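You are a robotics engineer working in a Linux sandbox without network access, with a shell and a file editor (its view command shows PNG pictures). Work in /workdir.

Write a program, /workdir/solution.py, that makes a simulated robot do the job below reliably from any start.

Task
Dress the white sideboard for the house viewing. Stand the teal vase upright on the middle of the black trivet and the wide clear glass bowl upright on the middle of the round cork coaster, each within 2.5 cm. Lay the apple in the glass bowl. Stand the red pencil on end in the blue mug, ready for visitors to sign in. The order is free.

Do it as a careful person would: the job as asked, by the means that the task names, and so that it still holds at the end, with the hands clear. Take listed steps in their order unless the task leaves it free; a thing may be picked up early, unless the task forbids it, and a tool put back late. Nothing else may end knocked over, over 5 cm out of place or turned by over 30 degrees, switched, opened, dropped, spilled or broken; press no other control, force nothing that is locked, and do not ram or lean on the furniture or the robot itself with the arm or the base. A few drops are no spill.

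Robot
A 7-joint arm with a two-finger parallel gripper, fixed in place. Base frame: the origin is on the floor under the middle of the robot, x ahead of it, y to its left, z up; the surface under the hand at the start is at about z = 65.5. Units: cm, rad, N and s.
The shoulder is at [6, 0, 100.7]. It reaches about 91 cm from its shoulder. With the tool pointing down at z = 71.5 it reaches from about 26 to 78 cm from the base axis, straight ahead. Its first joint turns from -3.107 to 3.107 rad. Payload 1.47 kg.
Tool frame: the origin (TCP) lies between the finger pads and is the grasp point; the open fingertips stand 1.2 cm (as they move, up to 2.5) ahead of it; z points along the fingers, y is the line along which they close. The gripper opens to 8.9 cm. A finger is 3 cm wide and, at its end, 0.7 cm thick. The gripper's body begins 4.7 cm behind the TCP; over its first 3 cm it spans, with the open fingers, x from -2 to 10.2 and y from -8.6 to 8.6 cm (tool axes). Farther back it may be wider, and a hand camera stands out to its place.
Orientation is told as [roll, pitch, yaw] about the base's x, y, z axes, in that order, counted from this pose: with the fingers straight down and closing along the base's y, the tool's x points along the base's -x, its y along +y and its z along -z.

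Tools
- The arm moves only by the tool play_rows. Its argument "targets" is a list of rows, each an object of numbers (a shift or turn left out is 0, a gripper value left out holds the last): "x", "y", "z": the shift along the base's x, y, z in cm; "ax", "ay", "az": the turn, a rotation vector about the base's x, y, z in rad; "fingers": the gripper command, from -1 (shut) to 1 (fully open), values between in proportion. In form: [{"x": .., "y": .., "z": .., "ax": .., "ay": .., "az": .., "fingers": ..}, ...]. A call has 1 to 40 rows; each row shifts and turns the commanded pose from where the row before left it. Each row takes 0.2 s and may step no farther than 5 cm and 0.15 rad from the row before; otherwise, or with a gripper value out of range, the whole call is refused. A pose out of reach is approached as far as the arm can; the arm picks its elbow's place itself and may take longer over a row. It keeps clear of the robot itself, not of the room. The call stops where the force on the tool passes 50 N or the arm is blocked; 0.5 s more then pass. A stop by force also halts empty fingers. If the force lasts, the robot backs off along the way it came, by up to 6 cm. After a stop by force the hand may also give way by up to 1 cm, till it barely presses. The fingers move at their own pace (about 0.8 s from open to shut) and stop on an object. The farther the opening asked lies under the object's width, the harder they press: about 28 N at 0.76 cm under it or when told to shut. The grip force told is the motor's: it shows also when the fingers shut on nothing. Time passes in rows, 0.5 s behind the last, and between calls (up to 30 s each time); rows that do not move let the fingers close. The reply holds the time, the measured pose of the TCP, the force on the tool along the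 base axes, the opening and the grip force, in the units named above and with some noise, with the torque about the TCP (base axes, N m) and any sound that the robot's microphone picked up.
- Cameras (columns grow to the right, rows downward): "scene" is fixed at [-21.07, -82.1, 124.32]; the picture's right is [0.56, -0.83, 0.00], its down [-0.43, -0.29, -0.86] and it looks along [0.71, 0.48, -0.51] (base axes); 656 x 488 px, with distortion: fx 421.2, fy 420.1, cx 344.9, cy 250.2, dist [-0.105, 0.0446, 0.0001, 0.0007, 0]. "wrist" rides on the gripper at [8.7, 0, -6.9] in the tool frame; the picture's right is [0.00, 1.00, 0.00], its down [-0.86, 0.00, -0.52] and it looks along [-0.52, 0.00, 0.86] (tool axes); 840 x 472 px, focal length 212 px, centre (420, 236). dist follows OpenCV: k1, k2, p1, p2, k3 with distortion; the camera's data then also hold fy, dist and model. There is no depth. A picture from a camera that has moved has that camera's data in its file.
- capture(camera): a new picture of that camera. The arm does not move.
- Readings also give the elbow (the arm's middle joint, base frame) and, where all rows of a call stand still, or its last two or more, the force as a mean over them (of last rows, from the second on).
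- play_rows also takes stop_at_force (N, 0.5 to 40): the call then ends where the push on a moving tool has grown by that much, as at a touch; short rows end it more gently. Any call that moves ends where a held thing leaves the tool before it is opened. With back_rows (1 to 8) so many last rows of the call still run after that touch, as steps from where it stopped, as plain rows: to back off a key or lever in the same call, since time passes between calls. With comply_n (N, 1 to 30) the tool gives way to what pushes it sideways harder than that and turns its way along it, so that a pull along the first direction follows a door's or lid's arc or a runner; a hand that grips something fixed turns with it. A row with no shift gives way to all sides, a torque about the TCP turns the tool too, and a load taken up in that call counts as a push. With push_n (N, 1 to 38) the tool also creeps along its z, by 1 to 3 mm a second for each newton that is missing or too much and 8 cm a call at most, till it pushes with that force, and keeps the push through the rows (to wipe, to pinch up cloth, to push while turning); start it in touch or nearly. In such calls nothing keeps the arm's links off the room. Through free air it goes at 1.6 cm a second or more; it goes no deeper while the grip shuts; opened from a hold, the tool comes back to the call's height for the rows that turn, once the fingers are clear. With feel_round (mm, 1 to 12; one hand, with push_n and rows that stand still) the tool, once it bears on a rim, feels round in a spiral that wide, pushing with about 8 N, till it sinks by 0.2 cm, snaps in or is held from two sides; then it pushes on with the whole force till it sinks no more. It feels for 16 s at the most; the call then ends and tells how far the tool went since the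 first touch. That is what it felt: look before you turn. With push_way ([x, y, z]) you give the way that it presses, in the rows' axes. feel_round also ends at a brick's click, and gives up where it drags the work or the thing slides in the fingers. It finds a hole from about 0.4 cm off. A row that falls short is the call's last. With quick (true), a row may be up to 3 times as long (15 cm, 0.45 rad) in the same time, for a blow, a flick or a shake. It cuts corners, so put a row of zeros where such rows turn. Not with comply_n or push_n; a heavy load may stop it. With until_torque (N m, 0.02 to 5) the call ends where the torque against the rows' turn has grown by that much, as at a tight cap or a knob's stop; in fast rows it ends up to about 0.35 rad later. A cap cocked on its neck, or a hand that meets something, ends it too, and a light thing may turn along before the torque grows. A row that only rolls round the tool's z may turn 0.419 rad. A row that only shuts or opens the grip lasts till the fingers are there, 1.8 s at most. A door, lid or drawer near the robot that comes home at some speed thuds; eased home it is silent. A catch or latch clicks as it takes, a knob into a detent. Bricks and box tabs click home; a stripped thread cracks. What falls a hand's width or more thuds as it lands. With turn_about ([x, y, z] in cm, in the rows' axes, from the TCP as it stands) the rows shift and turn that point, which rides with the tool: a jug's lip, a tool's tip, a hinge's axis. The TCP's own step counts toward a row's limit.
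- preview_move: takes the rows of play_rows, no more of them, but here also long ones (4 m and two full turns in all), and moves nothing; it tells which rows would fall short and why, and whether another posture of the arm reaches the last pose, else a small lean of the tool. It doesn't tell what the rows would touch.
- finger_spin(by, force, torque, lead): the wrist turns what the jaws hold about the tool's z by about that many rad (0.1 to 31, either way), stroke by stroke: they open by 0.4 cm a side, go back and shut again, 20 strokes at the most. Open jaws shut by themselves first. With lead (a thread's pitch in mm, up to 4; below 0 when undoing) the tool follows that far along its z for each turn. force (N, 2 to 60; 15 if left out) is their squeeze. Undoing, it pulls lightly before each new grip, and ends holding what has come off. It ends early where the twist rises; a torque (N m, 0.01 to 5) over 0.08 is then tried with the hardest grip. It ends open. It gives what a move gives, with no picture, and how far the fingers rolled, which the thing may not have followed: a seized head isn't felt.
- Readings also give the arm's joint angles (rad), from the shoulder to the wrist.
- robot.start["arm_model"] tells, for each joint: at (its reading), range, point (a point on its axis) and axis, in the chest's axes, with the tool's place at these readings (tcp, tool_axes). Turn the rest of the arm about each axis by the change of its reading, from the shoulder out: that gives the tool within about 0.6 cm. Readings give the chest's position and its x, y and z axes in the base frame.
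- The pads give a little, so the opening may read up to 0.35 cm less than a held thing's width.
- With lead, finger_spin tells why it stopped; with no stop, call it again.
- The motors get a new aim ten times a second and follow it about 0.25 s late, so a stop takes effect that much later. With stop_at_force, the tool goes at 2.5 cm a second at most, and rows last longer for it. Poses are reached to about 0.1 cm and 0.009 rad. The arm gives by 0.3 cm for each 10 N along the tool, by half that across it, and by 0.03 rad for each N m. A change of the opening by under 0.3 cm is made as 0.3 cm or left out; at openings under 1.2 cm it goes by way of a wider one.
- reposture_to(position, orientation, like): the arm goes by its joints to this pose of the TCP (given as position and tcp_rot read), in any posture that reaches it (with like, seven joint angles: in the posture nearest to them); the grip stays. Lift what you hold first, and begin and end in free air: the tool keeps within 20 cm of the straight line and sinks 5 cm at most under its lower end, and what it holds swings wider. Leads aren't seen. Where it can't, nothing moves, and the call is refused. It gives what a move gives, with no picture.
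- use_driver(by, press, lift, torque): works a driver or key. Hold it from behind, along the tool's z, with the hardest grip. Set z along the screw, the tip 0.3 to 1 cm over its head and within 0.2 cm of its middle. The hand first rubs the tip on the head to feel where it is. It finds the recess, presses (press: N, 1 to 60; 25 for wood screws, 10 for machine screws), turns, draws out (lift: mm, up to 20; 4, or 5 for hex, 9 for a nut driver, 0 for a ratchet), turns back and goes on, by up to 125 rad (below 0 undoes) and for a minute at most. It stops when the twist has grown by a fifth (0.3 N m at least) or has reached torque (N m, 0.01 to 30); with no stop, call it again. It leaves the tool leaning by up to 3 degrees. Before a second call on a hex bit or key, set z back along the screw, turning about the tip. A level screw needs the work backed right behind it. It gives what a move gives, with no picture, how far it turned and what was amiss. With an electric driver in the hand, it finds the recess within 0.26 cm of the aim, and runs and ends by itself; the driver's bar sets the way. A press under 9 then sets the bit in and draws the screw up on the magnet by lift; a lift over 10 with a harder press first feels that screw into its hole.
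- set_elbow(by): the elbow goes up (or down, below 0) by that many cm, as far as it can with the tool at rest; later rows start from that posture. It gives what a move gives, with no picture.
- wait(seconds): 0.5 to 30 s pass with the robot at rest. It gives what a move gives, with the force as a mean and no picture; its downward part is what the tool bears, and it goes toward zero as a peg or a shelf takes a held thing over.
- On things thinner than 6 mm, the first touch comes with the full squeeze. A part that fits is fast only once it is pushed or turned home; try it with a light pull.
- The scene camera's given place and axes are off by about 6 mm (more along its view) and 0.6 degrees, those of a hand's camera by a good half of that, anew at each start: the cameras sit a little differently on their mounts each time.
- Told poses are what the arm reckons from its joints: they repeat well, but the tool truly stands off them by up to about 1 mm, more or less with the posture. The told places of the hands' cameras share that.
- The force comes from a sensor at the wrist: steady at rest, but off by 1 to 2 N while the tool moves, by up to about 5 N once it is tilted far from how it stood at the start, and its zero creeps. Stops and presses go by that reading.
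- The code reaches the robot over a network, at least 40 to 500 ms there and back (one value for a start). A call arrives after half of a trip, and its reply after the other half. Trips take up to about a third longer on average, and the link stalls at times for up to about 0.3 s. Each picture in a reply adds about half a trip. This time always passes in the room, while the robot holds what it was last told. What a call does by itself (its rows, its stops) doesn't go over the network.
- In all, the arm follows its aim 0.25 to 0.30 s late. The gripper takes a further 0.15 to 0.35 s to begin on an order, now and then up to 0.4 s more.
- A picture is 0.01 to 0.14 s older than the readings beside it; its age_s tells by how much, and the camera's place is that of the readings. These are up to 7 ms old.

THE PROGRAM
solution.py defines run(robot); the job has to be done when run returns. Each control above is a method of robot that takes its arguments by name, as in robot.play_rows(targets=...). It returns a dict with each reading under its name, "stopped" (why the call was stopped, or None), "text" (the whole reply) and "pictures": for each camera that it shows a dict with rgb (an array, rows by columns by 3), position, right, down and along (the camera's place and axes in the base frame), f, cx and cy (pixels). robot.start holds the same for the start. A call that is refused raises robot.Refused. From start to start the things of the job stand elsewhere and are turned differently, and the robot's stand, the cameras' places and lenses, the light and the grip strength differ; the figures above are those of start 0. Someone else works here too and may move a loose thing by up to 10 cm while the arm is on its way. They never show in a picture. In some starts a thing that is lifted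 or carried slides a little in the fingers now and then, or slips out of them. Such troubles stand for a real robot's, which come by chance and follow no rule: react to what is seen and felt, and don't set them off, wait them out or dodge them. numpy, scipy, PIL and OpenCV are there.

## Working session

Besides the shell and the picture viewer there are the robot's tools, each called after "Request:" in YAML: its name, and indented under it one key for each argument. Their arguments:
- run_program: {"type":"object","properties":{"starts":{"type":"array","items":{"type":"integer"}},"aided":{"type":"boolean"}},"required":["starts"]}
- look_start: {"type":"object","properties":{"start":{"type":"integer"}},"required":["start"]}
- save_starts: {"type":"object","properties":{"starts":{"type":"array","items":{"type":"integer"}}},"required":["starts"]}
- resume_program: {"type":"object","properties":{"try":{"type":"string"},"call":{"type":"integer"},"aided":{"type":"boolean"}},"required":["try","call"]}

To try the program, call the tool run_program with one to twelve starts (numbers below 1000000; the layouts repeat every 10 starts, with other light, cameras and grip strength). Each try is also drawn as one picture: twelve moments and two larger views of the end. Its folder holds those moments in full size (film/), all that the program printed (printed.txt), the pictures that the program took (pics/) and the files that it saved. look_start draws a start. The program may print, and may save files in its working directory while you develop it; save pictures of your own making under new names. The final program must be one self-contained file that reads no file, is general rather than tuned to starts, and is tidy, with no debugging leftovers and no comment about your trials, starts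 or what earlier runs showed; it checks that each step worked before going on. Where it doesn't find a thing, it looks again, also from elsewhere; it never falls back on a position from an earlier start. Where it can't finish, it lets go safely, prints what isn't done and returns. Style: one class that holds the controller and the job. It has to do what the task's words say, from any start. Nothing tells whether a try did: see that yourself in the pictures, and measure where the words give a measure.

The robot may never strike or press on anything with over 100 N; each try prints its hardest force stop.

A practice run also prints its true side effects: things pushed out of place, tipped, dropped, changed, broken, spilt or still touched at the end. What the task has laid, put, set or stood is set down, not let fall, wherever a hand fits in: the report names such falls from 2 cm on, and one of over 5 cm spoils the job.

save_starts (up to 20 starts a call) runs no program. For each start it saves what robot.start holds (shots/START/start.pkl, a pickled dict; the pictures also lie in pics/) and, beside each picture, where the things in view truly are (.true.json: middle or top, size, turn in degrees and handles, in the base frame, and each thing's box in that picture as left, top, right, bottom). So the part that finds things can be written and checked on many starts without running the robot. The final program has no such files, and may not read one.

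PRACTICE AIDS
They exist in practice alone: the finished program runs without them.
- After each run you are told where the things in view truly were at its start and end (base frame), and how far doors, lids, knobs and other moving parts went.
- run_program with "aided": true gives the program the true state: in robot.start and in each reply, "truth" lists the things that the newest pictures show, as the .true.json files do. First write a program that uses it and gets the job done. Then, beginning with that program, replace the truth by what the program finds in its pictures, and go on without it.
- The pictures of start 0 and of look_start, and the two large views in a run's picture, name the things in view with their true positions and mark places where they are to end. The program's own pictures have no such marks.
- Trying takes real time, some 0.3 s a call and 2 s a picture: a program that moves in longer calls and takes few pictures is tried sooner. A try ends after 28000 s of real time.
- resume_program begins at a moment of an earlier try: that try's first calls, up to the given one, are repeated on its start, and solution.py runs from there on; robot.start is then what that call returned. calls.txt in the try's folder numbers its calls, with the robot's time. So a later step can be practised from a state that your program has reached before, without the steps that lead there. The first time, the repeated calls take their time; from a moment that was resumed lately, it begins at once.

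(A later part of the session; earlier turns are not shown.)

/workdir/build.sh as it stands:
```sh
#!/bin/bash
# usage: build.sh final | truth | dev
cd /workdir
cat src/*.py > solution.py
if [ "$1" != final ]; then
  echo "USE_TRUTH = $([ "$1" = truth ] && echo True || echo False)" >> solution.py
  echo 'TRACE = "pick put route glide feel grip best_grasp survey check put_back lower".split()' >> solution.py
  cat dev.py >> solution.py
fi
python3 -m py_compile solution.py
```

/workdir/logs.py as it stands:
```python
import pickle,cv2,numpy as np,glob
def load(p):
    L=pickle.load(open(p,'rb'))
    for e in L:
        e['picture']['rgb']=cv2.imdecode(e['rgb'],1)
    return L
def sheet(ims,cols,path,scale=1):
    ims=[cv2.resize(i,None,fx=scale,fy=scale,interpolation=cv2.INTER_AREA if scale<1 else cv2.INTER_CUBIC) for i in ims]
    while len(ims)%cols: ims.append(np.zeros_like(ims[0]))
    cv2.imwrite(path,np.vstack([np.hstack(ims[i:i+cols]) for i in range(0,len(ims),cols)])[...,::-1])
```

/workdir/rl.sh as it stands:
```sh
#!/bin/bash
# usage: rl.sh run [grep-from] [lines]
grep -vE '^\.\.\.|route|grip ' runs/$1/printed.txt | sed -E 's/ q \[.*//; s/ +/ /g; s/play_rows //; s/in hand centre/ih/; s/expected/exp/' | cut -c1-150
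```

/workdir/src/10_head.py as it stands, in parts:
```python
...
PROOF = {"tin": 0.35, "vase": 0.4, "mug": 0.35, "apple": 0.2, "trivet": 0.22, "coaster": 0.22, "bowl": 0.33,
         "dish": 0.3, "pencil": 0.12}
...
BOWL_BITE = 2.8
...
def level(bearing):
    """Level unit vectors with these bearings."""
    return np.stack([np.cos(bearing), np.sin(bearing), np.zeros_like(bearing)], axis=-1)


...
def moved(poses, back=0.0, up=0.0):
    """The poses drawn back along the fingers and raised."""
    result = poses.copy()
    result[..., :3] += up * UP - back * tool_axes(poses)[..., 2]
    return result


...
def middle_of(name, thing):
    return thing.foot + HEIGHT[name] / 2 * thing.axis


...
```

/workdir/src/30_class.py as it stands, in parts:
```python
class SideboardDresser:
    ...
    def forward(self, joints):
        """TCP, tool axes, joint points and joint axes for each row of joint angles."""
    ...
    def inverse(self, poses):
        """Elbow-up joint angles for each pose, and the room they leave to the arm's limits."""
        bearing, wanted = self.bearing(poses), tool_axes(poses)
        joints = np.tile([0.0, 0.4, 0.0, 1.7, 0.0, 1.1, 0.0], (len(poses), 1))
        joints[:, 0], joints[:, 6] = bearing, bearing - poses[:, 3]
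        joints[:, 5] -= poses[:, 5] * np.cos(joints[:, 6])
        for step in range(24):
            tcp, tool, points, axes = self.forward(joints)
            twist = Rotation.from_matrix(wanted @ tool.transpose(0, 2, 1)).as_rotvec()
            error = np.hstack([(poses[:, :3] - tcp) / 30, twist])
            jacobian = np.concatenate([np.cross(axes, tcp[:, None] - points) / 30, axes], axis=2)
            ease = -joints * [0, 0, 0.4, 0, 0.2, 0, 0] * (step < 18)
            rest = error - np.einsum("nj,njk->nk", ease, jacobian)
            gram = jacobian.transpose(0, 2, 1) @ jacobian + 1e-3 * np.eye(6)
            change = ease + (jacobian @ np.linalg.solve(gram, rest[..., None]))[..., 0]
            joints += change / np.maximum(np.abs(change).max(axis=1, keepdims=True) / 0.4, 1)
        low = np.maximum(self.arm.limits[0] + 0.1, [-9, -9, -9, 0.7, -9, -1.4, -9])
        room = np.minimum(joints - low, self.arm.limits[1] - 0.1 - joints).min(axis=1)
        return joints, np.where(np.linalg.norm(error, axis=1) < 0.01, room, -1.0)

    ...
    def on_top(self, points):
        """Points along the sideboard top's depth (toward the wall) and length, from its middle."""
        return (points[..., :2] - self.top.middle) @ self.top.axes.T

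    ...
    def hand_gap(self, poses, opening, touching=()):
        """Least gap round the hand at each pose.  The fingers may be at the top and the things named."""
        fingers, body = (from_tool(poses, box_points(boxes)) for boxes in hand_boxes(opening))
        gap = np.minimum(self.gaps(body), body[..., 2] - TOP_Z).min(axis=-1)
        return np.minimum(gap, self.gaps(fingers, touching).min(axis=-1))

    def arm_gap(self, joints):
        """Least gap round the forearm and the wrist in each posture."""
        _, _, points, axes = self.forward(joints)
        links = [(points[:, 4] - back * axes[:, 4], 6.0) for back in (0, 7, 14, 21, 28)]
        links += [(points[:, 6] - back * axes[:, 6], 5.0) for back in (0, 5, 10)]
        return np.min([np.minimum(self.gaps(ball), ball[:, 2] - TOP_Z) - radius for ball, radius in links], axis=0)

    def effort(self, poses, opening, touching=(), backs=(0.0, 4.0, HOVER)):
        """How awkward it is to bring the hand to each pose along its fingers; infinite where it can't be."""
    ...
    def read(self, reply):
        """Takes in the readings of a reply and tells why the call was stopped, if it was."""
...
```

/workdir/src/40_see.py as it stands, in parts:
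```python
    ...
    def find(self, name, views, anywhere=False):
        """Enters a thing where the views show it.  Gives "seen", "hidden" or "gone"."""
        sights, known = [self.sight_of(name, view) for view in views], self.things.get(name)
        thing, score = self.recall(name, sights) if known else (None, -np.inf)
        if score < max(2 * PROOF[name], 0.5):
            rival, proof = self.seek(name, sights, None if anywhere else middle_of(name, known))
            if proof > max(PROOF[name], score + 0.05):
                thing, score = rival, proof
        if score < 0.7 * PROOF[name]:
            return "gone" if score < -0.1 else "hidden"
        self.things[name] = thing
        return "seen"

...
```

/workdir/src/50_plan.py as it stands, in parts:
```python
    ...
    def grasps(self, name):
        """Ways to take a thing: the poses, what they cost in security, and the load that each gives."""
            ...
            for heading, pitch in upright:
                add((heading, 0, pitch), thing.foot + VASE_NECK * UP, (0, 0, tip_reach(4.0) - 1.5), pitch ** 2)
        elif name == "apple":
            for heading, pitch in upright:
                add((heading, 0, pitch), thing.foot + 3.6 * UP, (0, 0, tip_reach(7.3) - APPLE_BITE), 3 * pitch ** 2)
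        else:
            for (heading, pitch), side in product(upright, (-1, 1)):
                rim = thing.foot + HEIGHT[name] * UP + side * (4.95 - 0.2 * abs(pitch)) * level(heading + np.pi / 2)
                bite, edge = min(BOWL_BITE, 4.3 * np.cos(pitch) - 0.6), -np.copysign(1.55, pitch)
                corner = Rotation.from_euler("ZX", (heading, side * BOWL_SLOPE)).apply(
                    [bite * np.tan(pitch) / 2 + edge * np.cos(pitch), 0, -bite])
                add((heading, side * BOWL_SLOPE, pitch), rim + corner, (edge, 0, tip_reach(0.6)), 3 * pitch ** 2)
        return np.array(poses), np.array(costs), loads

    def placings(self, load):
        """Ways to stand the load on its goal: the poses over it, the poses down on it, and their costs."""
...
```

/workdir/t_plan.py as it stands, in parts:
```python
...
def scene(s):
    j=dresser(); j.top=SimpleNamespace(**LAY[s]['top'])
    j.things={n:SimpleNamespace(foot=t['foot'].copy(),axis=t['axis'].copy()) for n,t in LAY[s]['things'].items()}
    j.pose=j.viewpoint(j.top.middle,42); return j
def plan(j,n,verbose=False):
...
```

View /workdir/viz/a.png

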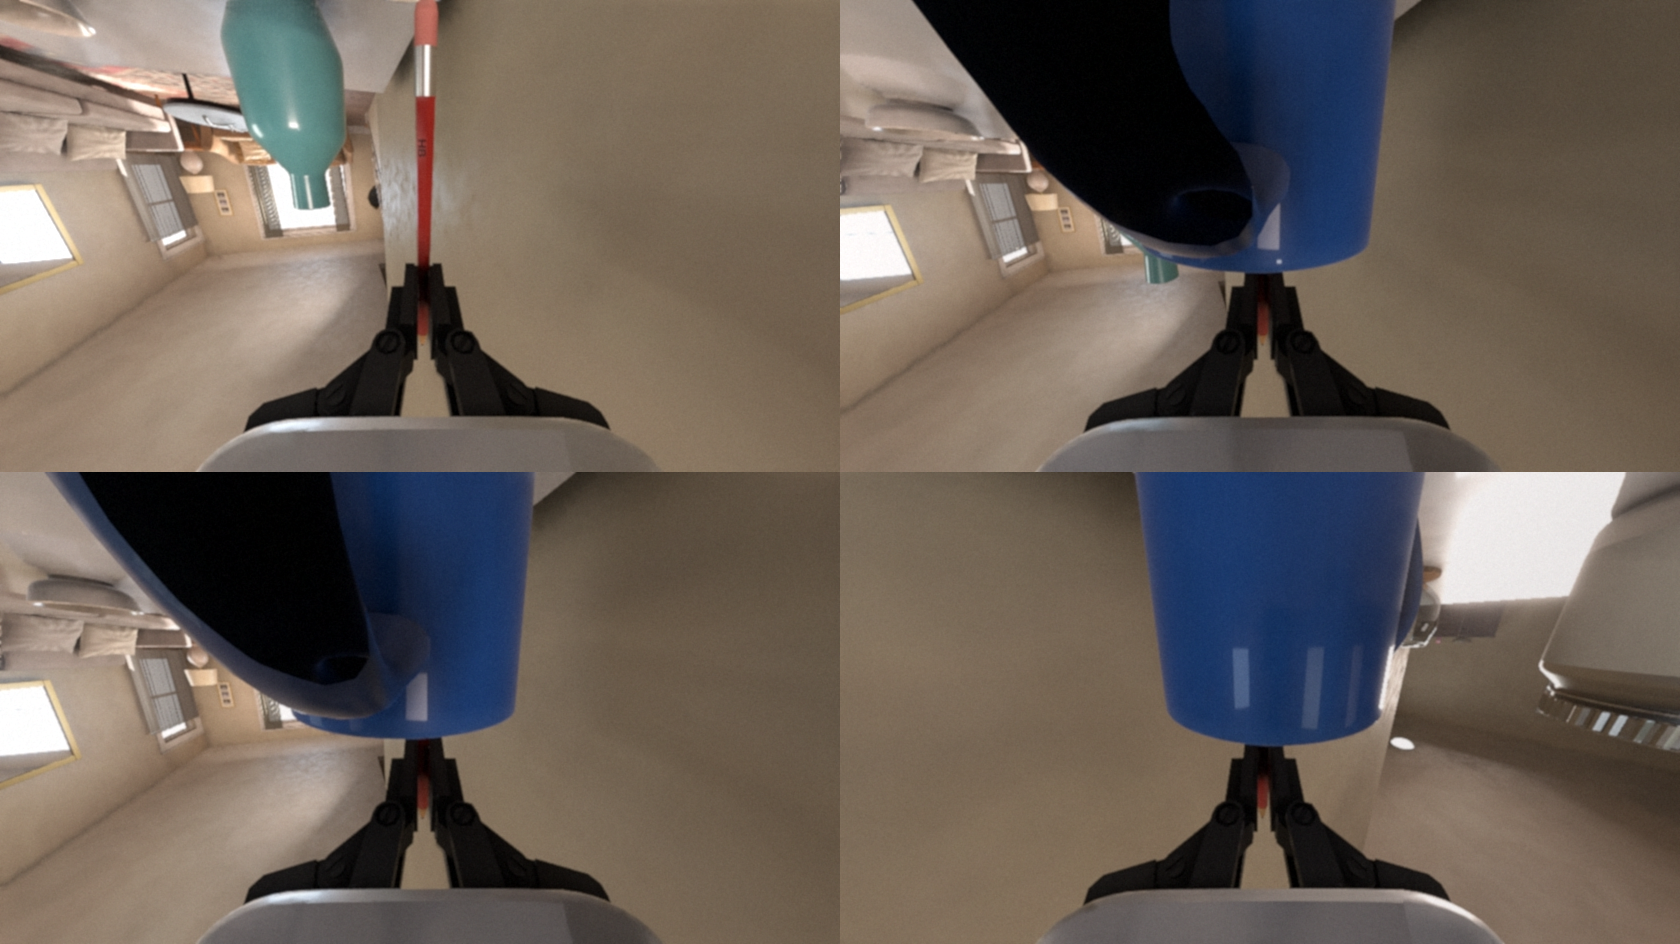

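```bash
cd /workdir; cat t_watch.py; ls runs; cat runs/*/printed.txt | grep -E 'find .* score \[ ?-?[0-9.]+ +-?[0-9.]+ *\]' | grep seen | awk '{print}' | sed -E 's/ +/ /g' | sort -k2,2 | cut -c1-80 | awk '{ if ($0 ~ /err ([1-9]|0\.[89])/) print }' | head -60
```

```text
from bench import *
import re
rows=[]
for p in runs(*sys.argv[1:]):
    L=load(p); j,V=setup(L); T=truths(L)
    txt=open(p.replace('log.pkl','printed.txt')).read()
    for n,i in re.findall(r'find (\w+) pic (\d+)',txt):
        i=int(i); e=L[i]
        if n=='dish' or n not in e['things'] or e['pose'][2]>95.5 and e['opening']>8.7 and not e['load']: continue
        j.things={k:SimpleNamespace(**t) for k,t in e['things'].items()}
        v=view(j,e); old=j.things[n]; true=T[i][n]; S=[j.sight_of(n,v)]
        if old.axis[2]<0.7 and n=='vase' or (n=='pencil' and old.axis[2]>0.3): continue
        step=0.5 if n in('bowl','tin','pencil') else 1.0
        spots=j.top_grid(step); d=np.linalg.norm((spots-mid(n,old))[:,:2],axis=1)
        if n=='pencil':
            a=j.fit(n,S,j.lying,np.array([[*mid(n,old)[:2],np.arctan2(old.axis[1],old.axis[0])]]),0.5); b=j.fit_lying(n,S,spots[d<13],step)
        else:
            a=j.fit(n,S,j.standing,old.foot[None]*[1,1,0],step); b=j.fit(n,S,j.standing,spots[d<13],step)
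        err=lambda t:np.linalg.norm((mid(n,t)-mid(n,true))[:2]) if t else -1
        at=weigh(n,S,old.foot[None],old.axis[None],0.39)[0]
        rows.append((p.split('/')[1],i,n,err(old),at,a[1],err(a[0]),b[1],err(b[0]),e['pose'][2],e['pose'][5]))
pickle.dump(rows,open('watch_rows.pkl','wb'))
print('run pic name | prior err, score there | near score err | best score err | z pitch')
for r in rows:
    if r[3]>1.5 or r[6]>0.9 or (r[8]>1.2 and r[7]>0.7*PROOF[r[2]]) : print('%s %d %s | %.1f %.2f | %.2f %.1f | %.2f %.1f | %.0f %.2f'%r)
print(len(rows))
002_start2
003_start4
004_start0
004_start2
005_start1
006_start1
006_start3
006_start4
006_start5
006_start6
006_start7
006_start8
006_start9
007_start10
007_start12
007_start13
007_start14
007_start15
007_start16
007_start17
007_start18
008_start12
008_start15
008_start17
009_start20
009_start21
009_start22
009_start23
009_start24
009_start25
009_start26
009_start27
009_start28
009_start29
010_start21
011_start21
012_start21
013_start21
014_start21
015_start21
015_start23
015_start25
015_start26
015_start28
015_start29
 find dish pic 34 seen score [0.12 0.36] err 120.5 [ 3.81 100.84 66.95]
 find mug pic 23 seen score [0.23 0.59] err 7.4 [70.44 37.91 70.25]
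 find mug pic 42 seen score [0.24 0.48] err 7.5 [70.58 37.2 70.25]
 find pencil pic 15 seen score [-0.02 0.51] err 3.7 [40.55 53.76 73.25]
 find pencil pic 24 seen score [0.33 0.37] err 1.0 [33.63 -5.62 65.9 ]
 find pencil pic 26 seen score [-0.02 0.52] err 1.0 [ 68.8 -24.32 74.12]
 find pencil pic 38 seen score [0.09 0.52] err 1.4 [66.31 -2.59 74.81]
 find pencil pic 41 seen score [-0.04 0.28] err 1.1 [66.4 -2.3 74.22]
```

```bash
cd /workdir; cat events.py; python3 events.py '00[6-9]_*' '015_*' 2>&1 | grep -i mov | head -30
```

```text
import sys,pickle,glob,numpy as np
exec(open('src/10_head.py').read()); src=open('dev.py').read(); exec(src[src.index('TRUE ='):src.index('class Spy')])
np.set_printoptions(precision=1,suppress=True)
for p in sorted(sum([glob.glob(f'runs/{a}/log.pkl') for a in sys.argv[1:]],[])):
    L=pickle.load(open(p,'rb')); seen={}; held=None; out=[]
    for i,e in enumerate(L):
        T=true_things(e['truth']); ld=e['load'] and e['load']['name']
        if not ld: held=None
        for n,t in T.items():
            c=np.array(t.raw.get('centre',t.raw.get('top')))
            if n==ld:
                h=(c-e['pose'][:3])@tool_axes(e['pose'])
                if held is None: held=e['load']['foot']+e['load']['axis']*HEIGHT[n]/2
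                if np.linalg.norm(h-held)>0.4: out.append(f" pic{i} call{e['call']} {n} slid {h-held} tilt {t.raw.get('tilt')} z {t.raw.get('foot_top_z')} w {e['opening']}")
                held=h; seen[n]=(c,True)
            else:
                if n in seen and not seen[n][1] and np.linalg.norm(c-seen[n][0])>0.8 and 'top' not in t.raw and n not in('trivet','coaster') or (n in seen and n in('trivet','coaster') and np.linalg.norm((c-seen[n][0])[:2])>0.8): out.append(f" pic{i} call{e['call']} {n} MOVED {c-seen[n][0]} tcp-dist {np.linalg.norm(e['pose'][:3]-c):.0f}")
                seen[n]=(c,False)
    print(p,len(L)); print('\n'.join(out)) if out else 0
 pic25 call85 pencil MOVED [ 4.3 -6.5  0. ] tcp-dist 39
 pic25 call83 pencil MOVED [ 6.2 -0.3  0. ] tcp-dist 45
 pic5 call18 bowl MOVED [ 9.2 -2.2  0. ] tcp-dist 10
 pic5 call19 bowl MOVED [-6.9  0.6  0. ] tcp-dist 11
 pic5 call20 bowl MOVED [ 0.  -7.3  0. ] tcp-dist 14
 pic19 call77 pencil MOVED [-1.2 -0.3  0. ] tcp-dist 40
 pic5 call21 bowl MOVED [-5.  -2.2  0. ] tcp-dist 9
 pic19 call78 pencil MOVED [2.1 2.  0. ] tcp-dist 35
 pic25 call103 vase MOVED [-12.1  12.2   0. ] tcp-dist 23
 pic37 call157 vase MOVED [ 0.4 -5.9 -5.5] tcp-dist 27
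 pic22 call86 vase MOVED [-4.9 -7.6  0. ] tcp-dist 20
 pic5 call20 bowl MOVED [4.7 5.7 0. ] tcp-dist 14
 pic5 call19 bowl MOVED [-6.9 -0.8  0. ] tcp-dist 8
 pic5 call21 bowl MOVED [ 4.2 -3.2  0. ] tcp-dist 12
 pic35 call149 tin MOVED [ 2.5 -8.6  0. ] tcp-dist 34
 pic25 call95 vase MOVED [-0.9 -1.8  0.5] tcp-dist 6
 pic26 call101 vase MOVED [ 0.9  1.9 -0.5] tcp-dist 25
 pic39 call153 vase MOVED [-0.8 -0.5 -0.1] tcp-dist 25
 pic52 call197 vase MOVED [-0.6 -1.9  0.5] tcp-dist 6
 pic53 call203 vase MOVED [ 0.6  1.9 -0.5] tcp-dist 25
 pic59 call222 vase MOVED [-1.2 -1.7  0.5] tcp-dist 6
 pic60 call226 vase MOVED [ 1.1  2.  -0.5] tcp-dist 24
 pic19 call68 pencil MOVED [6.3 0.  0. ] tcp-dist 8
 pic20 call72 pencil MOVED [0.9 0.  0. ] tcp-dist 15
 pic5 call20 bowl MOVED [7.  3.8 0. ] tcp-dist 11
 pic5 call21 bowl MOVED [-1.6  5.5  0. ] tcp-dist 9
```

```bash
cd /workdir; cat > t_far.py <<'E'
from t_plan import *
j=scene(5)
j.things['bowl'].foot=np.array([16.4,84.85,65.5])
print(j.on_top(j.things['bowl'].foot), j.on_top(j.things['coaster'].foot), j.top)
P,c,loads=j.grasps('bowl')
q,room=j.inverse(P); gap=np.min([j.hand_gap(moved(P,b),3.6,('bowl',)) for b in (0,4,11)],0); eff=j.effort(P,3.6,('bowl',))
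tcp=j.forward(q)[0]; err=np.linalg.norm(tcp-P[:,:3],axis=1)
for k in np.argsort(err)[:25]:
    print(P[k].round(2),'err %.2f room %.2f gap %.1f arm %.1f eff %.1f'%(err[k],room[k],gap[k],j.arm_gap(q[k:k+1])[0],eff[k]),q[k].round(2), 'place %.1f'%j.placings(loads[k])[2].min())
E
python3 t_far.py
```

```text
[17.59 36.4 ] [ 0.09 22.29] namespace(middle=array([29.7 , 46.67]), axes=array([[ 0.71,  0.71],
       [-0.71,  0.71]]))
[20.86 83.63 74.03  1.45 -0.28  0.9 ] err 0.00 room 0.15 gap 0.3 arm 7.1 eff inf [ 1.54  1.45 -0.35  0.85 -0.06 -0.04  0.14] place 0.0
[11.78 84.74 74.03  1.45  0.28  0.9 ] err 0.00 room 0.15 gap 0.3 arm 7.1 eff inf [ 1.35  1.45  0.35  0.85  0.06 -0.04 -0.14] place 0.0
[20.39 82.52 74.03  1.19 -0.28  0.9 ] err 0.00 room 0.19 gap 0.3 arm 7.1 eff inf [ 1.68  1.43 -0.59  0.89 -0.4   0.15  0.86] place 0.0
[11.96 83.55 74.03  1.71  0.28  0.9 ] err 0.00 room 0.19 gap 0.3 arm 7.1 eff inf [ 1.21  1.43  0.59  0.89  0.4   0.15 -0.86] place 0.0
[19.65 81.56 74.03  0.93 -0.28  0.9 ] err 0.00 room 0.03 gap 0.3 arm 7.1 eff inf [ 1.67  1.44 -0.45  0.73 -0.65  0.53  1.17] place 0.0
[12.45 82.45 74.03  1.97  0.28  0.9 ] err 0.00 room 0.03 gap 0.3 arm 7.1 eff inf [ 1.23  1.44  0.45  0.73  0.65  0.53 -1.17] place 0.0
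[21.   83.75 73.69  1.45 -0.28  0.75] err 0.00 room -0.02 gap 0.4 arm 7.2 eff inf [ 1.48  1.47 -0.22  0.68 -0.22  0.25  0.18] place 0.0
[11.67 84.89 73.69  1.45  0.28  0.75] err 0.00 room -0.02 gap 0.4 arm 7.2 eff inf [ 1.42  1.47  0.22  0.68  0.22  0.25 -0.18] place 0.0
[11.91 85.94 74.03  1.19  0.28  0.9 ] err 0.00 room -0.05 gap 0.3 arm 7.1 eff inf [ 1.56  1.54 -0.2   0.65 -0.08  0.04  0.69] place 0.0
[21.02 84.83 74.03  1.71 -0.28  0.9 ] err 0.00 room -0.05 gap 0.3 arm 7.1 eff inf [ 1.33  1.54  0.2   0.65  0.09  0.04 -0.69] place 0.0
[20.56 82.6  73.69  1.19 -0.28  0.75] err 0.00 room -0.03 gap 0.4 arm 7.2 eff inf [ 1.56  1.45 -0.33  0.67 -0.42  0.43  0.66] place 0.0
[11.82 83.67 73.69  1.71  0.28  0.75] err 0.00 room -0.03 gap 0.4 arm 7.2 eff inf [ 1.34  1.45  0.33  0.67  0.42  0.43 -0.66] place 0.0
[11.84 86.12 73.69  1.19  0.28  0.75] err 0.32 room -1.00 gap 0.4 arm 7.4 eff inf [ 1.51  1.59 -0.03  0.47 -0.02  0.29  0.46] place 0.0
[21.13 84.98 73.69  1.71 -0.28  0.75] err 0.32 room -1.00 gap 0.4 arm 7.4 eff inf [ 1.39  1.59  0.03  0.47  0.01  0.29 -0.46] place 0.0
[19.84 81.6  73.69  0.93 -0.28  0.75] err 0.59 room -1.00 gap 0.4 arm 7.6 eff inf [ 1.62  1.54 -0.42  0.49 -0.37  0.72  0.89] place 0.0
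[12.28 82.52 73.69  1.97  0.28  0.75] err 0.59 room -1.00 gap 0.4 arm 7.6 eff inf [ 1.28  1.54  0.43  0.49  0.37  0.72 -0.89] place 0.0
[11.59 84.97 73.5   1.45  0.28  0.6 ] err 1.02 room -1.00 gap 0.6 arm 8.0 eff inf [ 1.44  1.66  0.25  0.25  0.07  0.63 -0.06] place 0.0
[20.87 86.02 74.03  1.97 -0.28  0.9 ] err 1.18 room -1.00 gap -0.2 arm 7.2 eff inf [ 1.26  1.62  0.52  0.47  0.19  0.28 -1.26] place 0.0
[20.66 82.63 73.5   4.33  0.28 -0.6 ] err 1.21 room -1.00 gap 0.6 arm 8.2 eff inf [ 1.52  1.59 -0.29  0.34 -0.22  0.74 -2.69] place 0.0
[20.66 82.63 73.5   1.19 -0.28  0.6 ] err 1.28 room -1.00 gap 0.6 arm 8.2 eff inf [ 1.51  1.62 -0.33  0.28 -0.17  0.77  0.44] place 0.0
[11.72 83.72 73.5  -1.43 -0.28 -0.6 ] err 1.34 room -1.00 gap 0.6 arm 8.2 eff inf [1.39 1.64 0.33 0.25 0.17 0.78 2.71] place 0.0
[21.09 83.81 73.5   1.45 -0.28  0.6 ] err 1.37 room -1.00 gap 0.6 arm 8.2 eff inf [ 1.45  1.71 -0.23  0.15 -0.08  0.68  0.06] place 0.0
[11.72 83.72 73.5   1.71  0.28  0.6 ] err 1.52 room -1.00 gap 0.6 arm 8.3 eff inf [ 1.4   1.67  0.28  0.19  0.22  0.81 -0.43] place 0.0
[18.69 80.83 74.03  0.66 -0.28  0.9 ] err 1.64 room -1.00 gap 0.3 arm 8.1 eff inf [ 1.71  1.56 -0.55  0.48 -0.43  0.89  1.23] place 0.0
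[13.21 81.51 74.03  2.23  0.28  0.9 ] err 1.65 room -1.00 gap 0.3 arm 7.7 eff inf [ 1.19  1.56  0.55  0.48  0.43  0.89 -1.23] place 0.0
```

```bash
cd /workdir; pkill -f t_rand.py; python3 - <<'E'
import re
p='src/50_plan.py'; s=open(p).read()
s=s.replace("min(BOWL_BITE, 4.3 * np.cos(pitch) - 0.6)","min(BOWL_BITE, 4.7 * np.cos(pitch) - 1.1)")
open(p,'w').write(s)
p='src/30_class.py'; s=open(p).read()
s=s.replace("[-9, -9, -9, 0.7, -9, -1.4, -9]","[-9, -9, -9, 0.55, -9, -1.4, -9]")
open(p,'w').write(s)
p='src/40_see.py'; s=open(p).read()
s=s.replace('''            if proof > max(PROOF[name], score + 0.05):
                thing, score = rival, proof
''','''            doubt = min(np.linalg.norm(middle_of(name, rival) - middle_of(name, thing)), 3) if known and rival else 1
            if proof > max(PROOF[name], score + 0.05, score * doubt):
                thing, score = rival, proof
''')
open(p,'w').write(s)
E
./build.sh dev
cat > t_far.py <<'E'
from t_plan import *
for r in (80,82,84,85,85.5,86,86.5,87,87.5,88,89):
    j=scene(5)
    j.things['bowl'].foot=np.array([6,0,65.5])+r*level(np.array(1.45))
    print(r,end=' '); print(plan(j,'bowl',True))
E
python3 t_far.py
```

```text
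80   bowl [ 1.45 -0.28  0.45] eff 1.3 -> [ 1.44 -0.28  0.45] eff 0.0 lift 3 1.5s
ok
82   bowl [ 1.45 -0.28  0.6 ] eff 1.8 -> [ 1.44 -0.28  0.6 ] eff 0.0 lift 3 1.6s
ok
84   bowl [ 1.45 -0.28  0.75] eff 1.9 -> [ 1.44 -0.28  0.75] eff 0.0 lift 3 1.5s
ok
85   bowl [ 1.45 -0.28  0.75] eff 2.4 -> [ 1.44 -0.28  0.75] eff 0.0 lift 3 1.5s
ok
85.5   bowl [ 1.19 -0.28  0.9 ] eff 2.1 -> [ 1.18 -0.28  0.9 ] eff 0.0 lift 3 1.5s
ok
86   bowl [ 1.19 -0.28  0.9 ] eff 2.3 -> [ 1.18 -0.28  0.9 ] eff 0.0 lift 3 1.4s
ok
86.5   bowl [ 1.19 -0.28  0.9 ] eff 2.7 -> [ 1.18 -0.28  0.9 ] eff 0.0 lift 3 1.4s
ok
87   bowl [ 1.19 -0.28  0.9 ] eff 3.2 -> [ 1.18 -0.28  0.9 ] eff 0.0 lift 3 1.5s
ok
87.5   bowl [ 1.19 -0.28  0.9 ] eff 4.4 -> [ 1.18 -0.28  0.9 ] eff 0.0 lift 3 1.5s
ok
88 nograsp
89 nograsp
```

Request:
run_program:
  starts: [25,30,33,34,35,38]
  aided: true

```text
start 25: the program ran to its end; ended at 266 s after 122 calls; force stops 0; side effects: none; picture: runs/016_start25/film.png
truly, at the start (base frame, cm): teal vase middle [73.3, 27.3, 76.0], turned -133.0 degrees; trivet top [44.9, 16.8, 67.3], turned -7.0 degrees; glass candle bowl middle [9.4, 81.1, 69.5], turned 65.0 degrees; coaster top [14.0, 62.5, 66.1], turned -75.0 degrees; apple middle [5.3, 49.1, 68.8], turned -163.0 degrees; pencil middle [14.5, 47.7, 65.9], turned -136.0 degrees; mug middle [40.0, 56.8, 70.2], turned 67.0 degrees; lid middle [30.5, 45.8, 77.9], turned -135.0 degrees
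truly, at the end (base frame, cm): teal vase middle [44.9, 16.8, 77.8], turned -134.0 degrees; trivet top [44.9, 16.8, 67.3], turned -7.0 degrees; glass candle bowl middle [13.9, 62.4, 70.1], turned 63.0 degrees; coaster top [14.0, 62.5, 66.1], turned -75.0 degrees; apple middle [13.9, 62.4, 69.8], turned -159.0 degrees; pencil middle [37.8, 56.4, 73.4], turned 150.0 degrees; mug middle [40.0, 56.8, 70.2], turned 67.0 degrees; coaster middle [14.0, 62.5, 65.8], turned -75.0 degrees; lid middle [30.5, 45.8, 77.9], turned -135.0 degrees
truly, parts that move: white sideboard upper dining drawer slides from 0 (shut) to 320 (open) mm: 0 at the start, 0 to 0 on the way, 0 at the end; sliding sideboard door slides from 0 (shut) to 390 (open) mm: 0 at the start, 0 to 0 on the way, 0 at the end
................................................................................................................................................................................................................................................................................................................................................................................................................................................................................................................................................................................................................................................................................................................................................................................................................................................................................................................................................................................................................................................................................................................................................................................................................................................................................................................................................................................................................................................................................................................................................................................................................................................................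...................................................................................................................................................................................................................................................................................................................................................................................................................................................................................................................................................................................................................................................................................................................................................................................................................................................................................................................................

start 30: the program ran to its end; ended at 256 s after 122 calls; force stops 0; side effects: none; picture: runs/016_start30/film.png
truly, at the start (base frame, cm): teal vase middle [40.7, -66.6, 76.0], turned -94.0 degrees; trivet top [17.3, -53.0, 67.3], turned 43.0 degrees; glass candle bowl middle [88.3, -0.6, 69.5], turned -59.0 degrees; coaster top [64.7, -19.6, 66.1], turned 180.0 degrees; apple middle [68.4, -2.1, 68.8], turned -95.0 degrees; pencil middle [29.4, -30.0, 65.9], turned 49.0 degrees; mug middle [58.6, -51.4, 70.2], turned -73.0 degrees; lid middle [47.4, -36.1, 77.9], turned 135.0 degrees; candle tin middle [47.4, -36.1, 71.9], turned 135.0 degrees; trivet middle [17.3, -53.0, 66.4], turned 43.0 degrees
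truly, at the end (base frame, cm): teal vase middle [17.3, -52.9, 77.8], turned -109.0 degrees; trivet top [17.3, -53.0, 67.3], turned 43.0 degrees; glass candle bowl middle [64.6, -19.6, 70.1], turned -61.0 degrees; coaster top [64.7, -19.6, 66.1], turned 180.0 degrees; apple middle [64.6, -19.4, 69.8], turned -99.0 degrees; pencil middle [57.8, -51.6, 73.3], turned 73.0 degrees; mug middle [58.6, -51.4, 70.2], turned -73.0 degrees; coaster middle [64.7, -19.6, 65.8], turned 180.0 degrees; lid middle [47.4, -36.1, 77.9], turned 135.0 degrees
truly, parts that move: white sideboard upper dining drawer slides from 0 (shut) to 320 (open) mm: 0 at the start, 0 to 0 on the way, 0 at the end; white sideboard upper lounge drawer slides from 0 (shut) to 320 (open) mm: 0 at the start, 0 to 0 on the way, 0 at the end; sliding sideboard door slides from 0 (shut) to 390 (open) mm: 0 at the start, 0 to 0 on the way, 0 at the end
............................................................................................................................................................................................................................................................................................................................................................................................................................................................................................................................................................................................................................................................................................................................................................................................................................................................................................................................................................................................................................................................................................................................................................................................................................................................................................................................................................................................................................................................................................................................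.......................................................................................................................................................................................................................................................................................................................................................................................................................................................................................................................................................................................................................................................................................................................................................................................................................................................................................................................................................................................................................................................................

start 33: the program ran to its end; ended at 289 s after 123 calls; force stops 0; side effects: none; picture: runs/016_start33/film.png
truly, at the start (base frame, cm): teal vase middle [74.5, 16.5, 76.0], turned -103.0 degrees; trivet top [42.5, 12.1, 67.3], turned -75.0 degrees; glass candle bowl middle [13.4, 75.1, 69.5], turned 146.0 degrees; coaster top [44.0, 60.3, 66.1], turned 28.0 degrees; apple middle [13.1, 54.7, 68.8], turned 168.0 degrees; pencil middle [24.0, 25.6, 65.9], turned -114.0 degrees; mug middle [61.3, 38.1, 70.2], turned 159.0 degrees; lid middle [36.2, 40.2, 77.9], turned -135.0 degrees
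truly, at the end (base frame, cm): teal vase middle [42.4, 12.1, 77.8], turned -114.0 degrees; trivet top [42.5, 12.1, 67.3], turned -75.0 degrees; glass candle bowl middle [44.0, 60.6, 70.1], turned 139.0 degrees; coaster top [44.0, 60.3, 66.1], turned 28.0 degrees; apple middle [44.6, 60.8, 70.2], turned 176.0 degrees; pencil middle [64.8, 36.8, 73.4], turned -26.0 degrees; mug middle [61.3, 38.1, 70.2], turned 159.0 degrees; lid middle [36.2, 40.2, 77.9], turned -135.0 degrees; candle tin middle [36.2, 40.2, 71.9], turned -135.0 degrees; coaster middle [44.0, 60.3, 65.8], turned 28.0 degrees
truly, parts that move: white sideboard upper dining drawer slides from 0 (shut) to 320 (open) mm: 0 at the start, 0 to 0 on the way, 0 at the end; sliding sideboard door slides from 0 (shut) to 390 (open) mm: 0 at the start, 0 to 0 on the way, 0 at the end; white sideboard upper lounge drawer slides from 0 (shut) to 320 (open) mm: 0 at the start, 0 to 0 on the way, 0 at the end
.......................................................................................................................................................................................................................................................................................................................................................................................................................................................................................................................................................................................................................................................................................................................................................................................................................................................................................................................................................................................................................................................................................................................................................................................................................................................................................................................................................................................................................................................................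............................................................................................................................................................................................................................................................................................................................................................................................................................................................................................................................................................................................................................................................................................................................................................................................................................................................................................................................................................................................................................................................................................................................

start 34: the program ran to its end; ended at 251 s after 118 calls; force stops 0; side effects: none; picture: runs/016_start34/film.png
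truly, at the start (base frame, cm): teal vase middle [75.1, -10.6, 76.0], turned 100.0 degrees; trivet top [44.0, -14.4, 67.3], turned 175.0 degrees; glass candle bowl middle [59.4, 58.4, 69.5], turned -127.0 degrees; coaster top [54.7, 41.8, 66.1], turned -47.0 degrees; apple middle [38.6, 54.9, 68.8], turned 155.0 degrees; pencil middle [39.6, 12.8, 65.9], turned -49.0 degrees; mug middle [78.5, 4.3, 70.2], turned -128.0 degrees
truly, at the end (base frame, cm): teal vase middle [44.0, -14.1, 77.8], turned 89.0 degrees; trivet top [44.0, -14.4, 67.3], turned 175.0 degrees; glass candle bowl middle [55.3, 42.0, 70.1], turned -143.0 degrees; coaster top [54.7, 41.8, 66.1], turned -47.0 degrees; apple middle [55.3, 42.0, 69.8], turned 150.0 degrees; pencil middle [81.4, 5.0, 73.3], turned -25.0 degrees; mug middle [78.5, 4.3, 70.2], turned -128.0 degrees; lid middle [59.0, 18.4, 77.9], turned 180.0 degrees; coaster middle [54.7, 41.8, 65.8], turned -47.0 degrees; candle tin middle [59.0, 18.4, 71.9], turned 180.0 degrees
truly, parts that move: white sideboard upper dining drawer slides from 0 (shut) to 320 (open) mm: 0 at the start, 0 to 0 on the way, 0 at the end; sliding sideboard door slides from 0 (shut) to 390 (open) mm: 0 at the start, 0 to 0 on the way, 0 at the end; white sideboard upper lounge drawer slides from 0 (shut) to 320 (open) mm: 0 at the start, 0 to 0 on the way, 0 at the end
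................................................................................................................................................................................................................................................................................................................................................................................................................................................................................................................................................................................................................................................................................................................................................................................................................................................................................................................................................................................................................................................................................................................................................................................................................................................................................................................................................................................................................................................................................................................................................................................................................................................................................................................................................................................................................................................................................................................................................................................................................................................................................................................................................................................................................................................................................................................................................................................................................................................................................................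...................................................................................................

start 35: the program ran to its end; ended at 265 s after 120 calls; force stops 0; side effects: none; picture: runs/016_start35/film.png
truly, at the start (base frame, cm): teal vase middle [73.3, 27.3, 76.0], turned -133.0 degrees; trivet top [44.9, 16.8, 67.3], turned -7.0 degrees; glass candle bowl middle [9.4, 81.1, 69.5], turned 65.0 degrees; coaster top [14.0, 62.5, 66.1], turned -75.0 degrees; apple middle [5.3, 49.1, 68.8], turned -163.0 degrees; pencil middle [14.5, 47.7, 65.9], turned -136.0 degrees; mug middle [40.0, 56.8, 70.2], turned 67.0 degrees; lid middle [30.5, 45.8, 77.9], turned -135.0 degrees; candle tin middle [30.5, 45.8, 71.9], turned -135.0 degrees; coaster middle [14.0, 62.5, 65.8], turned -75.0 degrees
truly, at the end (base frame, cm): teal vase middle [45.0, 16.7, 77.8], turned -132.0 degrees; trivet top [44.9, 16.8, 67.3], turned -7.0 degrees; glass candle bowl middle [14.0, 62.5, 70.1], turned 60.0 degrees; apple middle [14.0, 62.5, 69.8], turned -160.0 degrees; pencil middle [37.7, 56.3, 73.3], turned 147.0 degrees; mug middle [40.0, 56.8, 70.2], turned 67.0 degrees; coaster middle [14.0, 62.5, 65.8], turned -75.0 degrees; lid middle [30.5, 45.8, 77.9], turned -135.0 degrees
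truly, parts that move: sliding sideboard door slides from 0 (shut) to 390 (open) mm: 0 at the start, 0 to 0 on the way, 0 at the end
..........................................................................................................................................................................................................................................................................................................................................................................................................................................................................................................................................................................................................................................................................................................................................................................................................................................................................................................................................................................................................................................................................................................................................................................................................................................................................................................................................................................................................................................................................................................................................................................................................................................................................................................................................................................................................................................................................................................................................................................................................................................................................................................................................................................................................................................................................................................................................................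.........................................................................................................................................................................................................................................

start 38: the program ran to its end; ended at 580 s after 242 calls; force stops 0; side effects: none; picture: runs/016_start38/film.png
truly, at the start (base frame, cm): teal vase middle [69.9, 32.0, 76.0], turned -170.0 degrees; trivet top [48.8, 18.7, 67.3], turned -114.0 degrees; glass candle bowl middle [11.3, 72.7, 69.5], turned -7.0 degrees; coaster top [30.5, 57.3, 66.1], turned -145.0 degrees; apple middle [18.7, 42.2, 68.8], turned 2.0 degrees; pencil middle [34.0, 23.3, 65.9], turned -132.0 degrees; mug middle [50.5, 46.8, 70.2], turned 111.0 degrees; lid middle [36.8, 38.2, 77.9], turned -135.0 degrees; trivet middle [48.8, 18.7, 66.4], turned -114.0 degrees; candle tin middle [36.8, 38.2, 71.9], turned -135.0 degrees
truly, at the end (base frame, cm): teal vase middle [50.2, 17.5, 77.8], turned -168.0 degrees; trivet top [50.2, 17.5, 67.3], turned -115.0 degrees; glass candle bowl middle [30.5, 57.6, 70.1], turned -10.0 degrees; coaster top [30.5, 57.3, 66.1], turned -145.0 degrees; apple middle [30.5, 57.5, 69.8], turned -5.0 degrees; pencil middle [47.4, 42.2, 65.9], turned -86.0 degrees; mug middle [50.7, 46.6, 70.2], turned 111.0 degrees; trivet middle [50.2, 17.5, 66.4], turned -115.0 degrees; lid middle [36.8, 38.2, 77.9], turned -135.0 degrees; small dish middle [62.9, -4.2, 67.0], turned -135.0 degrees; candle tin middle [36.8, 38.2, 71.9], turned -135.0 degrees
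truly, parts that move: white sideboard upper dining drawer slides from 0 (shut) to 320 (open) mm: 0 at the start, 0 to 0 on the way, 0 at the end; sliding sideboard door slides from 0 (shut) to 390 (open) mm: 0 at the start, 0 to 0 on the way, 0 at the end; white sideboard upper lounge drawer slides from 0 (shut) to 320 (open) mm: 0 at the start, 0 to 0 on the way, 0 at the end
..................................................................................................................................................................................................................................................................................................................................................................................................................................................................................................................................................................................................................................................................................................................................................................................................................................................................................................................................................................................................................................................................................................................................................................................................................................................................................................................................................................................................................................................................................................................................................................................................................................................................................................................................................................................................................................................................................................................................................................................................................................................................................................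.................................................................................................................................................................................................................................................................................................................................................................................................................................................................................................
```

```bash
cd /workdir; cat > sm.sh <<'E'
#!/bin/bash
for r in "$@"; do for d in runs/$r; do echo -n "$(basename $d): "; ./rl.sh $(basename $d) | grep -E '^(pick|put|check|survey|Not)' | sed -E 's/ \| call ([0-9]+).*/@\1/; s/ -> True/+/; s/ -> False/-/; s/ -> None//' | tr '\n' ' '; echo; done; done
E
chmod +x sm.sh; ./sm.sh '016_*'; ./rl.sh 016_start38 | awk '/check apple/{c++} c>=1' | cut -c1-180 | head -90
```

```text
016_start25: survey list@13 pick bowl+@25 put bowl+@34 check bowl+@35 pick apple+@47 put apple+@60 check apple+@61 pick pencil+@74 put pencil+@85 check pencil+@86 pick vase+@98 put vase+@108 check vase+@109 survey@122 
016_start30: survey list@14 pick bowl+@26 put bowl+@35 check bowl+@36 pick apple+@48 put apple+@61 check apple+@62 pick pencil+@76 put pencil+@87 check pencil+@88 pick vase+@99 put vase+@108 check vase+@109 survey@122 
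016_start33: survey list@13 pick bowl+@24 put bowl+@33 check bowl+@34 pick apple+@49 put apple+@61 check apple+@62 pick pencil+@76 put pencil+@87 check pencil+@88 pick vase+@101 put vase+@110 check vase+@111 survey@123 
016_start34: survey list@14 pick bowl+@26 put bowl+@35 check bowl+@36 pick apple+@47 put apple+@59 check apple+@60 pick pencil+@74 put pencil+@85 check pencil+@86 pick vase+@97 put vase+@106 check vase+@107 survey@118 
016_start35: survey list@13 pick bowl+@24 put bowl+@33 check bowl+@34 pick apple+@45 put apple+@58 check apple+@59 pick pencil+@72 put pencil+@83 check pencil+@84 pick vase+@96 put vase+@106 check vase+@107 survey@120 
016_start38: survey list@14 pick bowl+@25 put bowl+@34 check bowl+@35 pick apple+@47 put apple+@60 check apple+@61 pick pencil-@75 survey@101 pick vase+@113 put vase+@123 check vase+@124 pick pencil+@138 put pencil+@154 check pencil-@155 survey@167 pick vase+@179 put vase+@188 check vase+@189 pick pencil-@190 survey@202 pick pencil-@203 survey@215 pick pencil-@216 survey@229 pick pencil-@230 survey@242 Not done: the pencil isn't where it belongs, at the mug. 
check apple -> True | call 61
 best_grasp pencil -> [31.85 21.04 68.29 0.81 0. 0.12] | call 62
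 find pencil pic 18 seen score [0.65] err 0.0 [34.02 23.33 65.9 ]
 feel [31.55 20.58 72.76 0.84 0. 0.12] 0.45 5 -> False | call 67 at [31.55 20.67 72.69 0.84 -0.01 0.12] w 2.85 F [-0.7 -0.1 0.4]
 find pencil pic 19 seen score [0.65] err 0.0 [34.02 23.33 65.9 ]
 feel [31.81 20.96 68.99 0.82 0. 0.12] 0.45 5 -> False | call 69 at [31.84 20.97 69.01 0.83 0. 0.12] w 2.85 F [-0.7 0. 0.3]
 * pic 20 call 70 pencil [42.6, 22.1, 65.9] tilt 18 z [65.4, 66.4] 
 find pencil pic 20 seen score [-0.2 0.32] err 2.5 [40.3 21.11 65.9 ]
 best_grasp pencil -> [35.17 18.96 68.29 0.4 0. 0.12] | call 71
 find pencil pic 21 seen score [0.31 0.32] err 1.5 [41.2 21.71 67.7 ]
pick pencil -> False | call 75 at [33.91 18.52 79.14 0.39 -0. 0.12] w 2.85 F [-0.8 0.1 0. ]
 find pencil pic 24 hidden score [0.06 0.05] err 0.0 
 find pencil pic 28 seen score [0.2] err 1.9 [40.74 21.57 65.9 ]
survey -> None | call 101
 best_grasp vase -> [69.86 32.17 85.54 0.2 0. 0.15] | call 102
 find vase pic 29 seen score [1.45] err 0.2 [69.78 32.12 76. ]
 feel [68.99 31.95 89.99 0.2 0. 0.15] 0.45 5 -> False | call 107 at [68.94 31.92 89.99 0.2 0. 0.15] w 7.97 F [-0.9 -0.2 0.6]
 find vase pic 30 seen score [1.33] err 0.1 [69.94 32.12 76. ]
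 feel [69.8 32.09 85.54 0.2 0. 0.15] 0.45 5 -> False | call 109 at [69.86 32.22 85.6 0.21 -0. 0.15] w 7.97 F [-0.6 -0.2 0.3]
 find vase pic 31 seen score [1.14] err 0.2 [70.02 32.12 76. ]
 load vase pic 32 swing 0.00 slide 0.0 err 0.0 tilt 0
pick vase -> True | call 113 at [69.8 32.25 88.88 0.21 -0. 0.15] w 4.25 F [-0.8 -0.5 -4.3]
 load vase pic 33 swing 0.00 slide 0.0 err 0.1 tilt 0
 find trivet pic 33 seen score [0.61] err 0.1 [48.79 18.79 66.4 ]
 feel [48.65 18.77 88.34 0.15 0. 0.15] 0.4 4 -> False | call 119 at [48.72 18.79 88.36 0.15 0. 0.15] w 4.25 F [-0.9 -0.3 -4.2]
 load vase pic 34 swing 0.00 slide 0.0 err 0.2 tilt 0
 find trivet pic 34 seen score [0.62] err 0.1 [48.79 18.79 66.4 ]
 ! 121 295.4 stopped in row 11: touch [] [48.77, 18.73, 87.4] [-0.4, -0.3, -2.3] 4.25
 feel [48.65 18.77 85.34 0.15 -0. 0.15] 0.12 3 -> True | call 121 at [48.77 18.73 87.4 0.15 -0. 0.15] w 4.25 F [-0.4 -0.3 -2.3]
 lower [48.57 18.99 87.34 0.16 -0. 0.15] -> True | call 121
put vase -> True | call 123 at [47.06 18.54 98.33 0.15 -0. 0.15] w 7.01 F [-0.8 -0.4 -0.1]
 * pic 35 call 124 vase [48.8, 18.7, 77.8] tilt 0 z [67.3, 88.3] 
 find vase pic 35 seen score [1.52] err 0.1 [48.86 18.79 77.8 ]
check vase -> True | call 124
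 best_grasp pencil -> [35.55 19.57 68.29 3.51 0. -0.12] | call 125
 find pencil pic 36 seen score [0.28 0.28] err 1.2 [41.42 21.95 65.9 ]
 feel [35.7 19.81 72.76 3.5 0. -0.12] 0.45 5 -> False | call 130 at [35.74 19.81 72.74 3.51 -0. -0.12] w 2.76 F [-0.8 -0.5 0. ]
 find pencil pic 37 seen score [0.18 0.18] err 1.2 [41.42 21.95 65.9 ]
 feel [36.13 19.97 68.99 3.5 0. -0.12] 0.45 5 -> False | call 132 at [36.07 20.01 68.96 3.5 -0.01 -0.12] w 2.76 F [-0.6 -0.1 0.1]
 find pencil pic 38 seen score [0.1 0.09] err 1.9 [40.74 21.65 65.9 ]
 ! 134 331.4 stopped in row 13: touch [] [36.18, 19.99, 68.15] [-0.6, -0.3, 0.3] 2.76
 feel [36.18 20.06 67.87 3.5 -0.01 -0.12] 0.08 3 -> True | call 134 at [36.18 19.99 68.15 3.5 -0.01 -0.12] w 2.76 F [-0.6 -0.3 0.3]
 * pic 39 call 138 vase [49.9, 17.6, 78.5] tilt 7 z [67.1, 89.9] 
 * pic 39 call 138 trivet [48.9, 18.6, 67.2] tilt 7 z [64.8, 69.5] 
 load pencil pic 39 swing 0.44 slide -0.2 err 2.0 tilt 25
pick pencil -> True | call 138 at [36.16 20.01 71.61 3.5 -0.01 -0.12] w 0.71 F [ 0.3 0.4 -2.8]
 * pic 40 call 142 vase [52.3, 15.2, 77.8] tilt 0 z [67.3, 88.3] 
 * pic 40 call 142 trivet [50.2, 17.5, 66.4] tilt 0 z [65.5, 67.3] 
 load pencil pic 40 swing 0.48 slide 0.0 err 3.0 tilt 93
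 find mug pic 40 hidden score [0. 0.01] err 0.0 
 ! 144 359.0 stopped in row 4: touch [] [49.09, 47.45, 91.28] [-0.2, -0.2, 0.0] 0.59
 feel [49.8 46.67 83.08 2.36 0. 0.62] 0.4 4 -> True | call 144 at [49.09 47.45 91.28 2.36 0. 0.62] w 0.59 F [-0.2 -0.2 0. ]
 lower [50.08 46.39 80.85 2.36 0. 0.66] -> False | call 145
 * pic 41 call 148 mug [50.7, 46.6, 70.2] tilt 0 z [65.5, 75.0] 
 load pencil pic 41 swing 0.48 slide 0.0 err 3.5 tilt 95
 find vase pic 41 hidden score [0.05 0. ] err 0.0 
 find mug pic 41 hidden score [0. 0.09] err 0.0 
 feel [49.8 46.67 83.08 2.36 0. 0.62] 0.4 4 -> False | call 150 at [49.87 46.58 83.17 2.35 0. 0.62] w 0.59 F [-0.3 -0.3 0.1]
 find mug pic 42 hidden score [0.02 0.09] err 0.0 
 ! 152 376.8 stopped in row 6: touch [] [49.91, 46.62, 82.89] [-0.2, 0.2, 0.6] 0.59
 feel [49.99 46.48 79.08 2.36 0. 0.62] 0.12 3 -> True | call 152 at [49.91 46.62 82.89 2.35 0. 0.63] w 0.59 F [-0.2 0.2 0.6]
 lower [49.99 46.48 81.08 2.36 0. 0.62] -> True | call 152
put pencil -> True | call 154 at [54.39 41.99 91.76 2.35 0. 0.62] w 3.01 F [-0.1 -0.3 -0.1]
 * pic 43 call 155 pencil [47.4, 42.2, 65.9] tilt 180 z [65.5, 66.3] 
 find vase pic 43 gone score [-0.13 0.26] err 0.0 
 find pencil pic 43 seen score [-0.02 0.18] err 1.5 [47.24 40.66 65.9 ]
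check pencil -> False | call 155
 find dish pic 46 seen score [0.03 0.48] err 95.3 [-11.04 55.91 66.95]
 find pencil pic 46 seen score [0.31 0.34] err 0.9 [47.32 41.26 65.9 ]
survey -> None | call 167
 best_grasp vase -> [52.41 15.18 87.35 0.84 0. 0. ] | call 168
 find vase pic 47 seen score [1.37] err 0.2 [52.33 15.4 77.8 ]
 feel [52.33 15.4 91.85 0.84 0. 0. ] 0.45 5 -> False | call 173 at [52.23 15.38 91.77 0.84 0. -0. ] w 8.0 F [-0.9 -0.1 -0.3]
 find vase pic 48 seen score [1.21] err 0.2 [52.41 15.4 77.8 ]
 feel [52.41 15.4 87.35 0.84 0. 0. ] 0.45 5 -> False | call 175 at [52.48 15.4 87.42 0.85 0. -0. ] w 8.0 F [-0.4 -0.1 -0.1]
 find vase pic 49 seen score [1.11] err 0.1 [52.33 15.32 77.8 ]
 load vase pic 50 swing 0.00 slide 0.0 err 0.3 tilt 0
pick vase -> True | call 179 at [52.4 15.44 90.73 0.85 -0. -0. ] w 4.31 F [-0.7 -0.3 -4.6]
 load vase pic 51 swing 0.00 slide 0.0 err 0.3 tilt 0
 find trivet pic 51 seen score [0.64] err 0.2 [50.15 17.65 66.4 ]
 feel [50.15 17.65 88.35 0.9 0. 0. ] 0.4 4 -> False | call 184 at [50.14 17.76 88.33 0.9 0. -0. ] w 4.31 F [-0.7 -0.3 -4.2]
 load vase pic 52 swing 0.00 slide 0.0 err 0.3 tilt 0
 find trivet pic 52 seen score [0.63] err 0.2 [50.15 17.65 66.4 ]
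 ! 186 457.3 stopped in row 11: touch [] [50.2, 17.75, 87.4] [-0.5, -0.1, -2.3] 4.31
 feel [50.15 17.65 85.35 0.9 -0. 0. ] 0.12 3 -> True | call 186 at [50.2 17.75 87.4 0.9 0. -0. ] w 4.31 F [-0.5 -0.1 -2.3]
 lower [49.93 17.95 87.35 0.91 -0. 0. ] -> True | call 186
put vase -> True | call 188 at [50.14 17.69 98.41 0.9 0. 0. ] w 6.97 F [-0.7 -0.2 -0.1]
 * pic 53 call 189 vase [50.2, 17.5, 77.8] tilt 0 z [67.3, 88.3] 
 find vase pic 53 seen score [1.42] err 0.2 [50.2 17.67 77.8 ]
check vase -> True | call 189
```

```bash
cd /workdir; cat > show.py <<'E'
import sys
from logs import *
L=load(f'runs/{sys.argv[1]}/log.pkl'); ids=[int(a) for a in sys.argv[2:]]
sheet([L[i]['picture']['rgb'] for i in ids],2,'viz/a.png',0.9 if len(ids)>4 else 1)
E
python3 show.py 016_start38 20 21 28 38 39 40; ./rl.sh 016_start25 | head -12 | cut -c1-150
```

```text
survey list -> None | call 13
 best_grasp bowl -> [13.99 80.41 73.49 1.53 -0.28 0.45] | call 14
 ! 17 set_elbow 50.8 ['out of reach, approached as far as the arm can: row 1'] [11.13, 75.7, 82.98] [-0.1, 0.2, 0.1] 3.57
 find bowl pic 4 seen score [0.82] err 0.1 [ 9.49 81.02 69.42]
 feel [13.09 78.48 77.38 1.53 -0.28 0.45] 0.45 5 -> False | call 19 at [13.09 78.57 77.54 1.53 -0.28 0.46] w 3.57 F [0.1 0.6 0.6]
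 find bowl pic 5 seen score [0.85] err 0.2 [ 9.41 80.94 69.42]
 feel [14.21 80.32 73.49 1.53 -0.28 0.45] 0.45 5 -> False | call 21 at [14.21 80.34 73.27 1.53 -0.28 0.45] w 3.57 F [0.1 0.2 0.1]
 find bowl pic 6 seen score [0.82] err 0.1 [ 9.49 81.1 69.42]
 load bowl pic 7 swing 0.00 slide 0.0 err 0.3 tilt 1
pick bowl -> True | call 25 at [14.13 80.35 76.54 1.53 -0.28 0.44] w 0.84 F [-0.3 0.1 -3.1]
 load bowl pic 8 swing 0.00 slide 0.2 err 0.5 tilt 1
 find coaster pic 8 seen score [0.8] err 0.1 [14.06 62.45 65.8 ]
```

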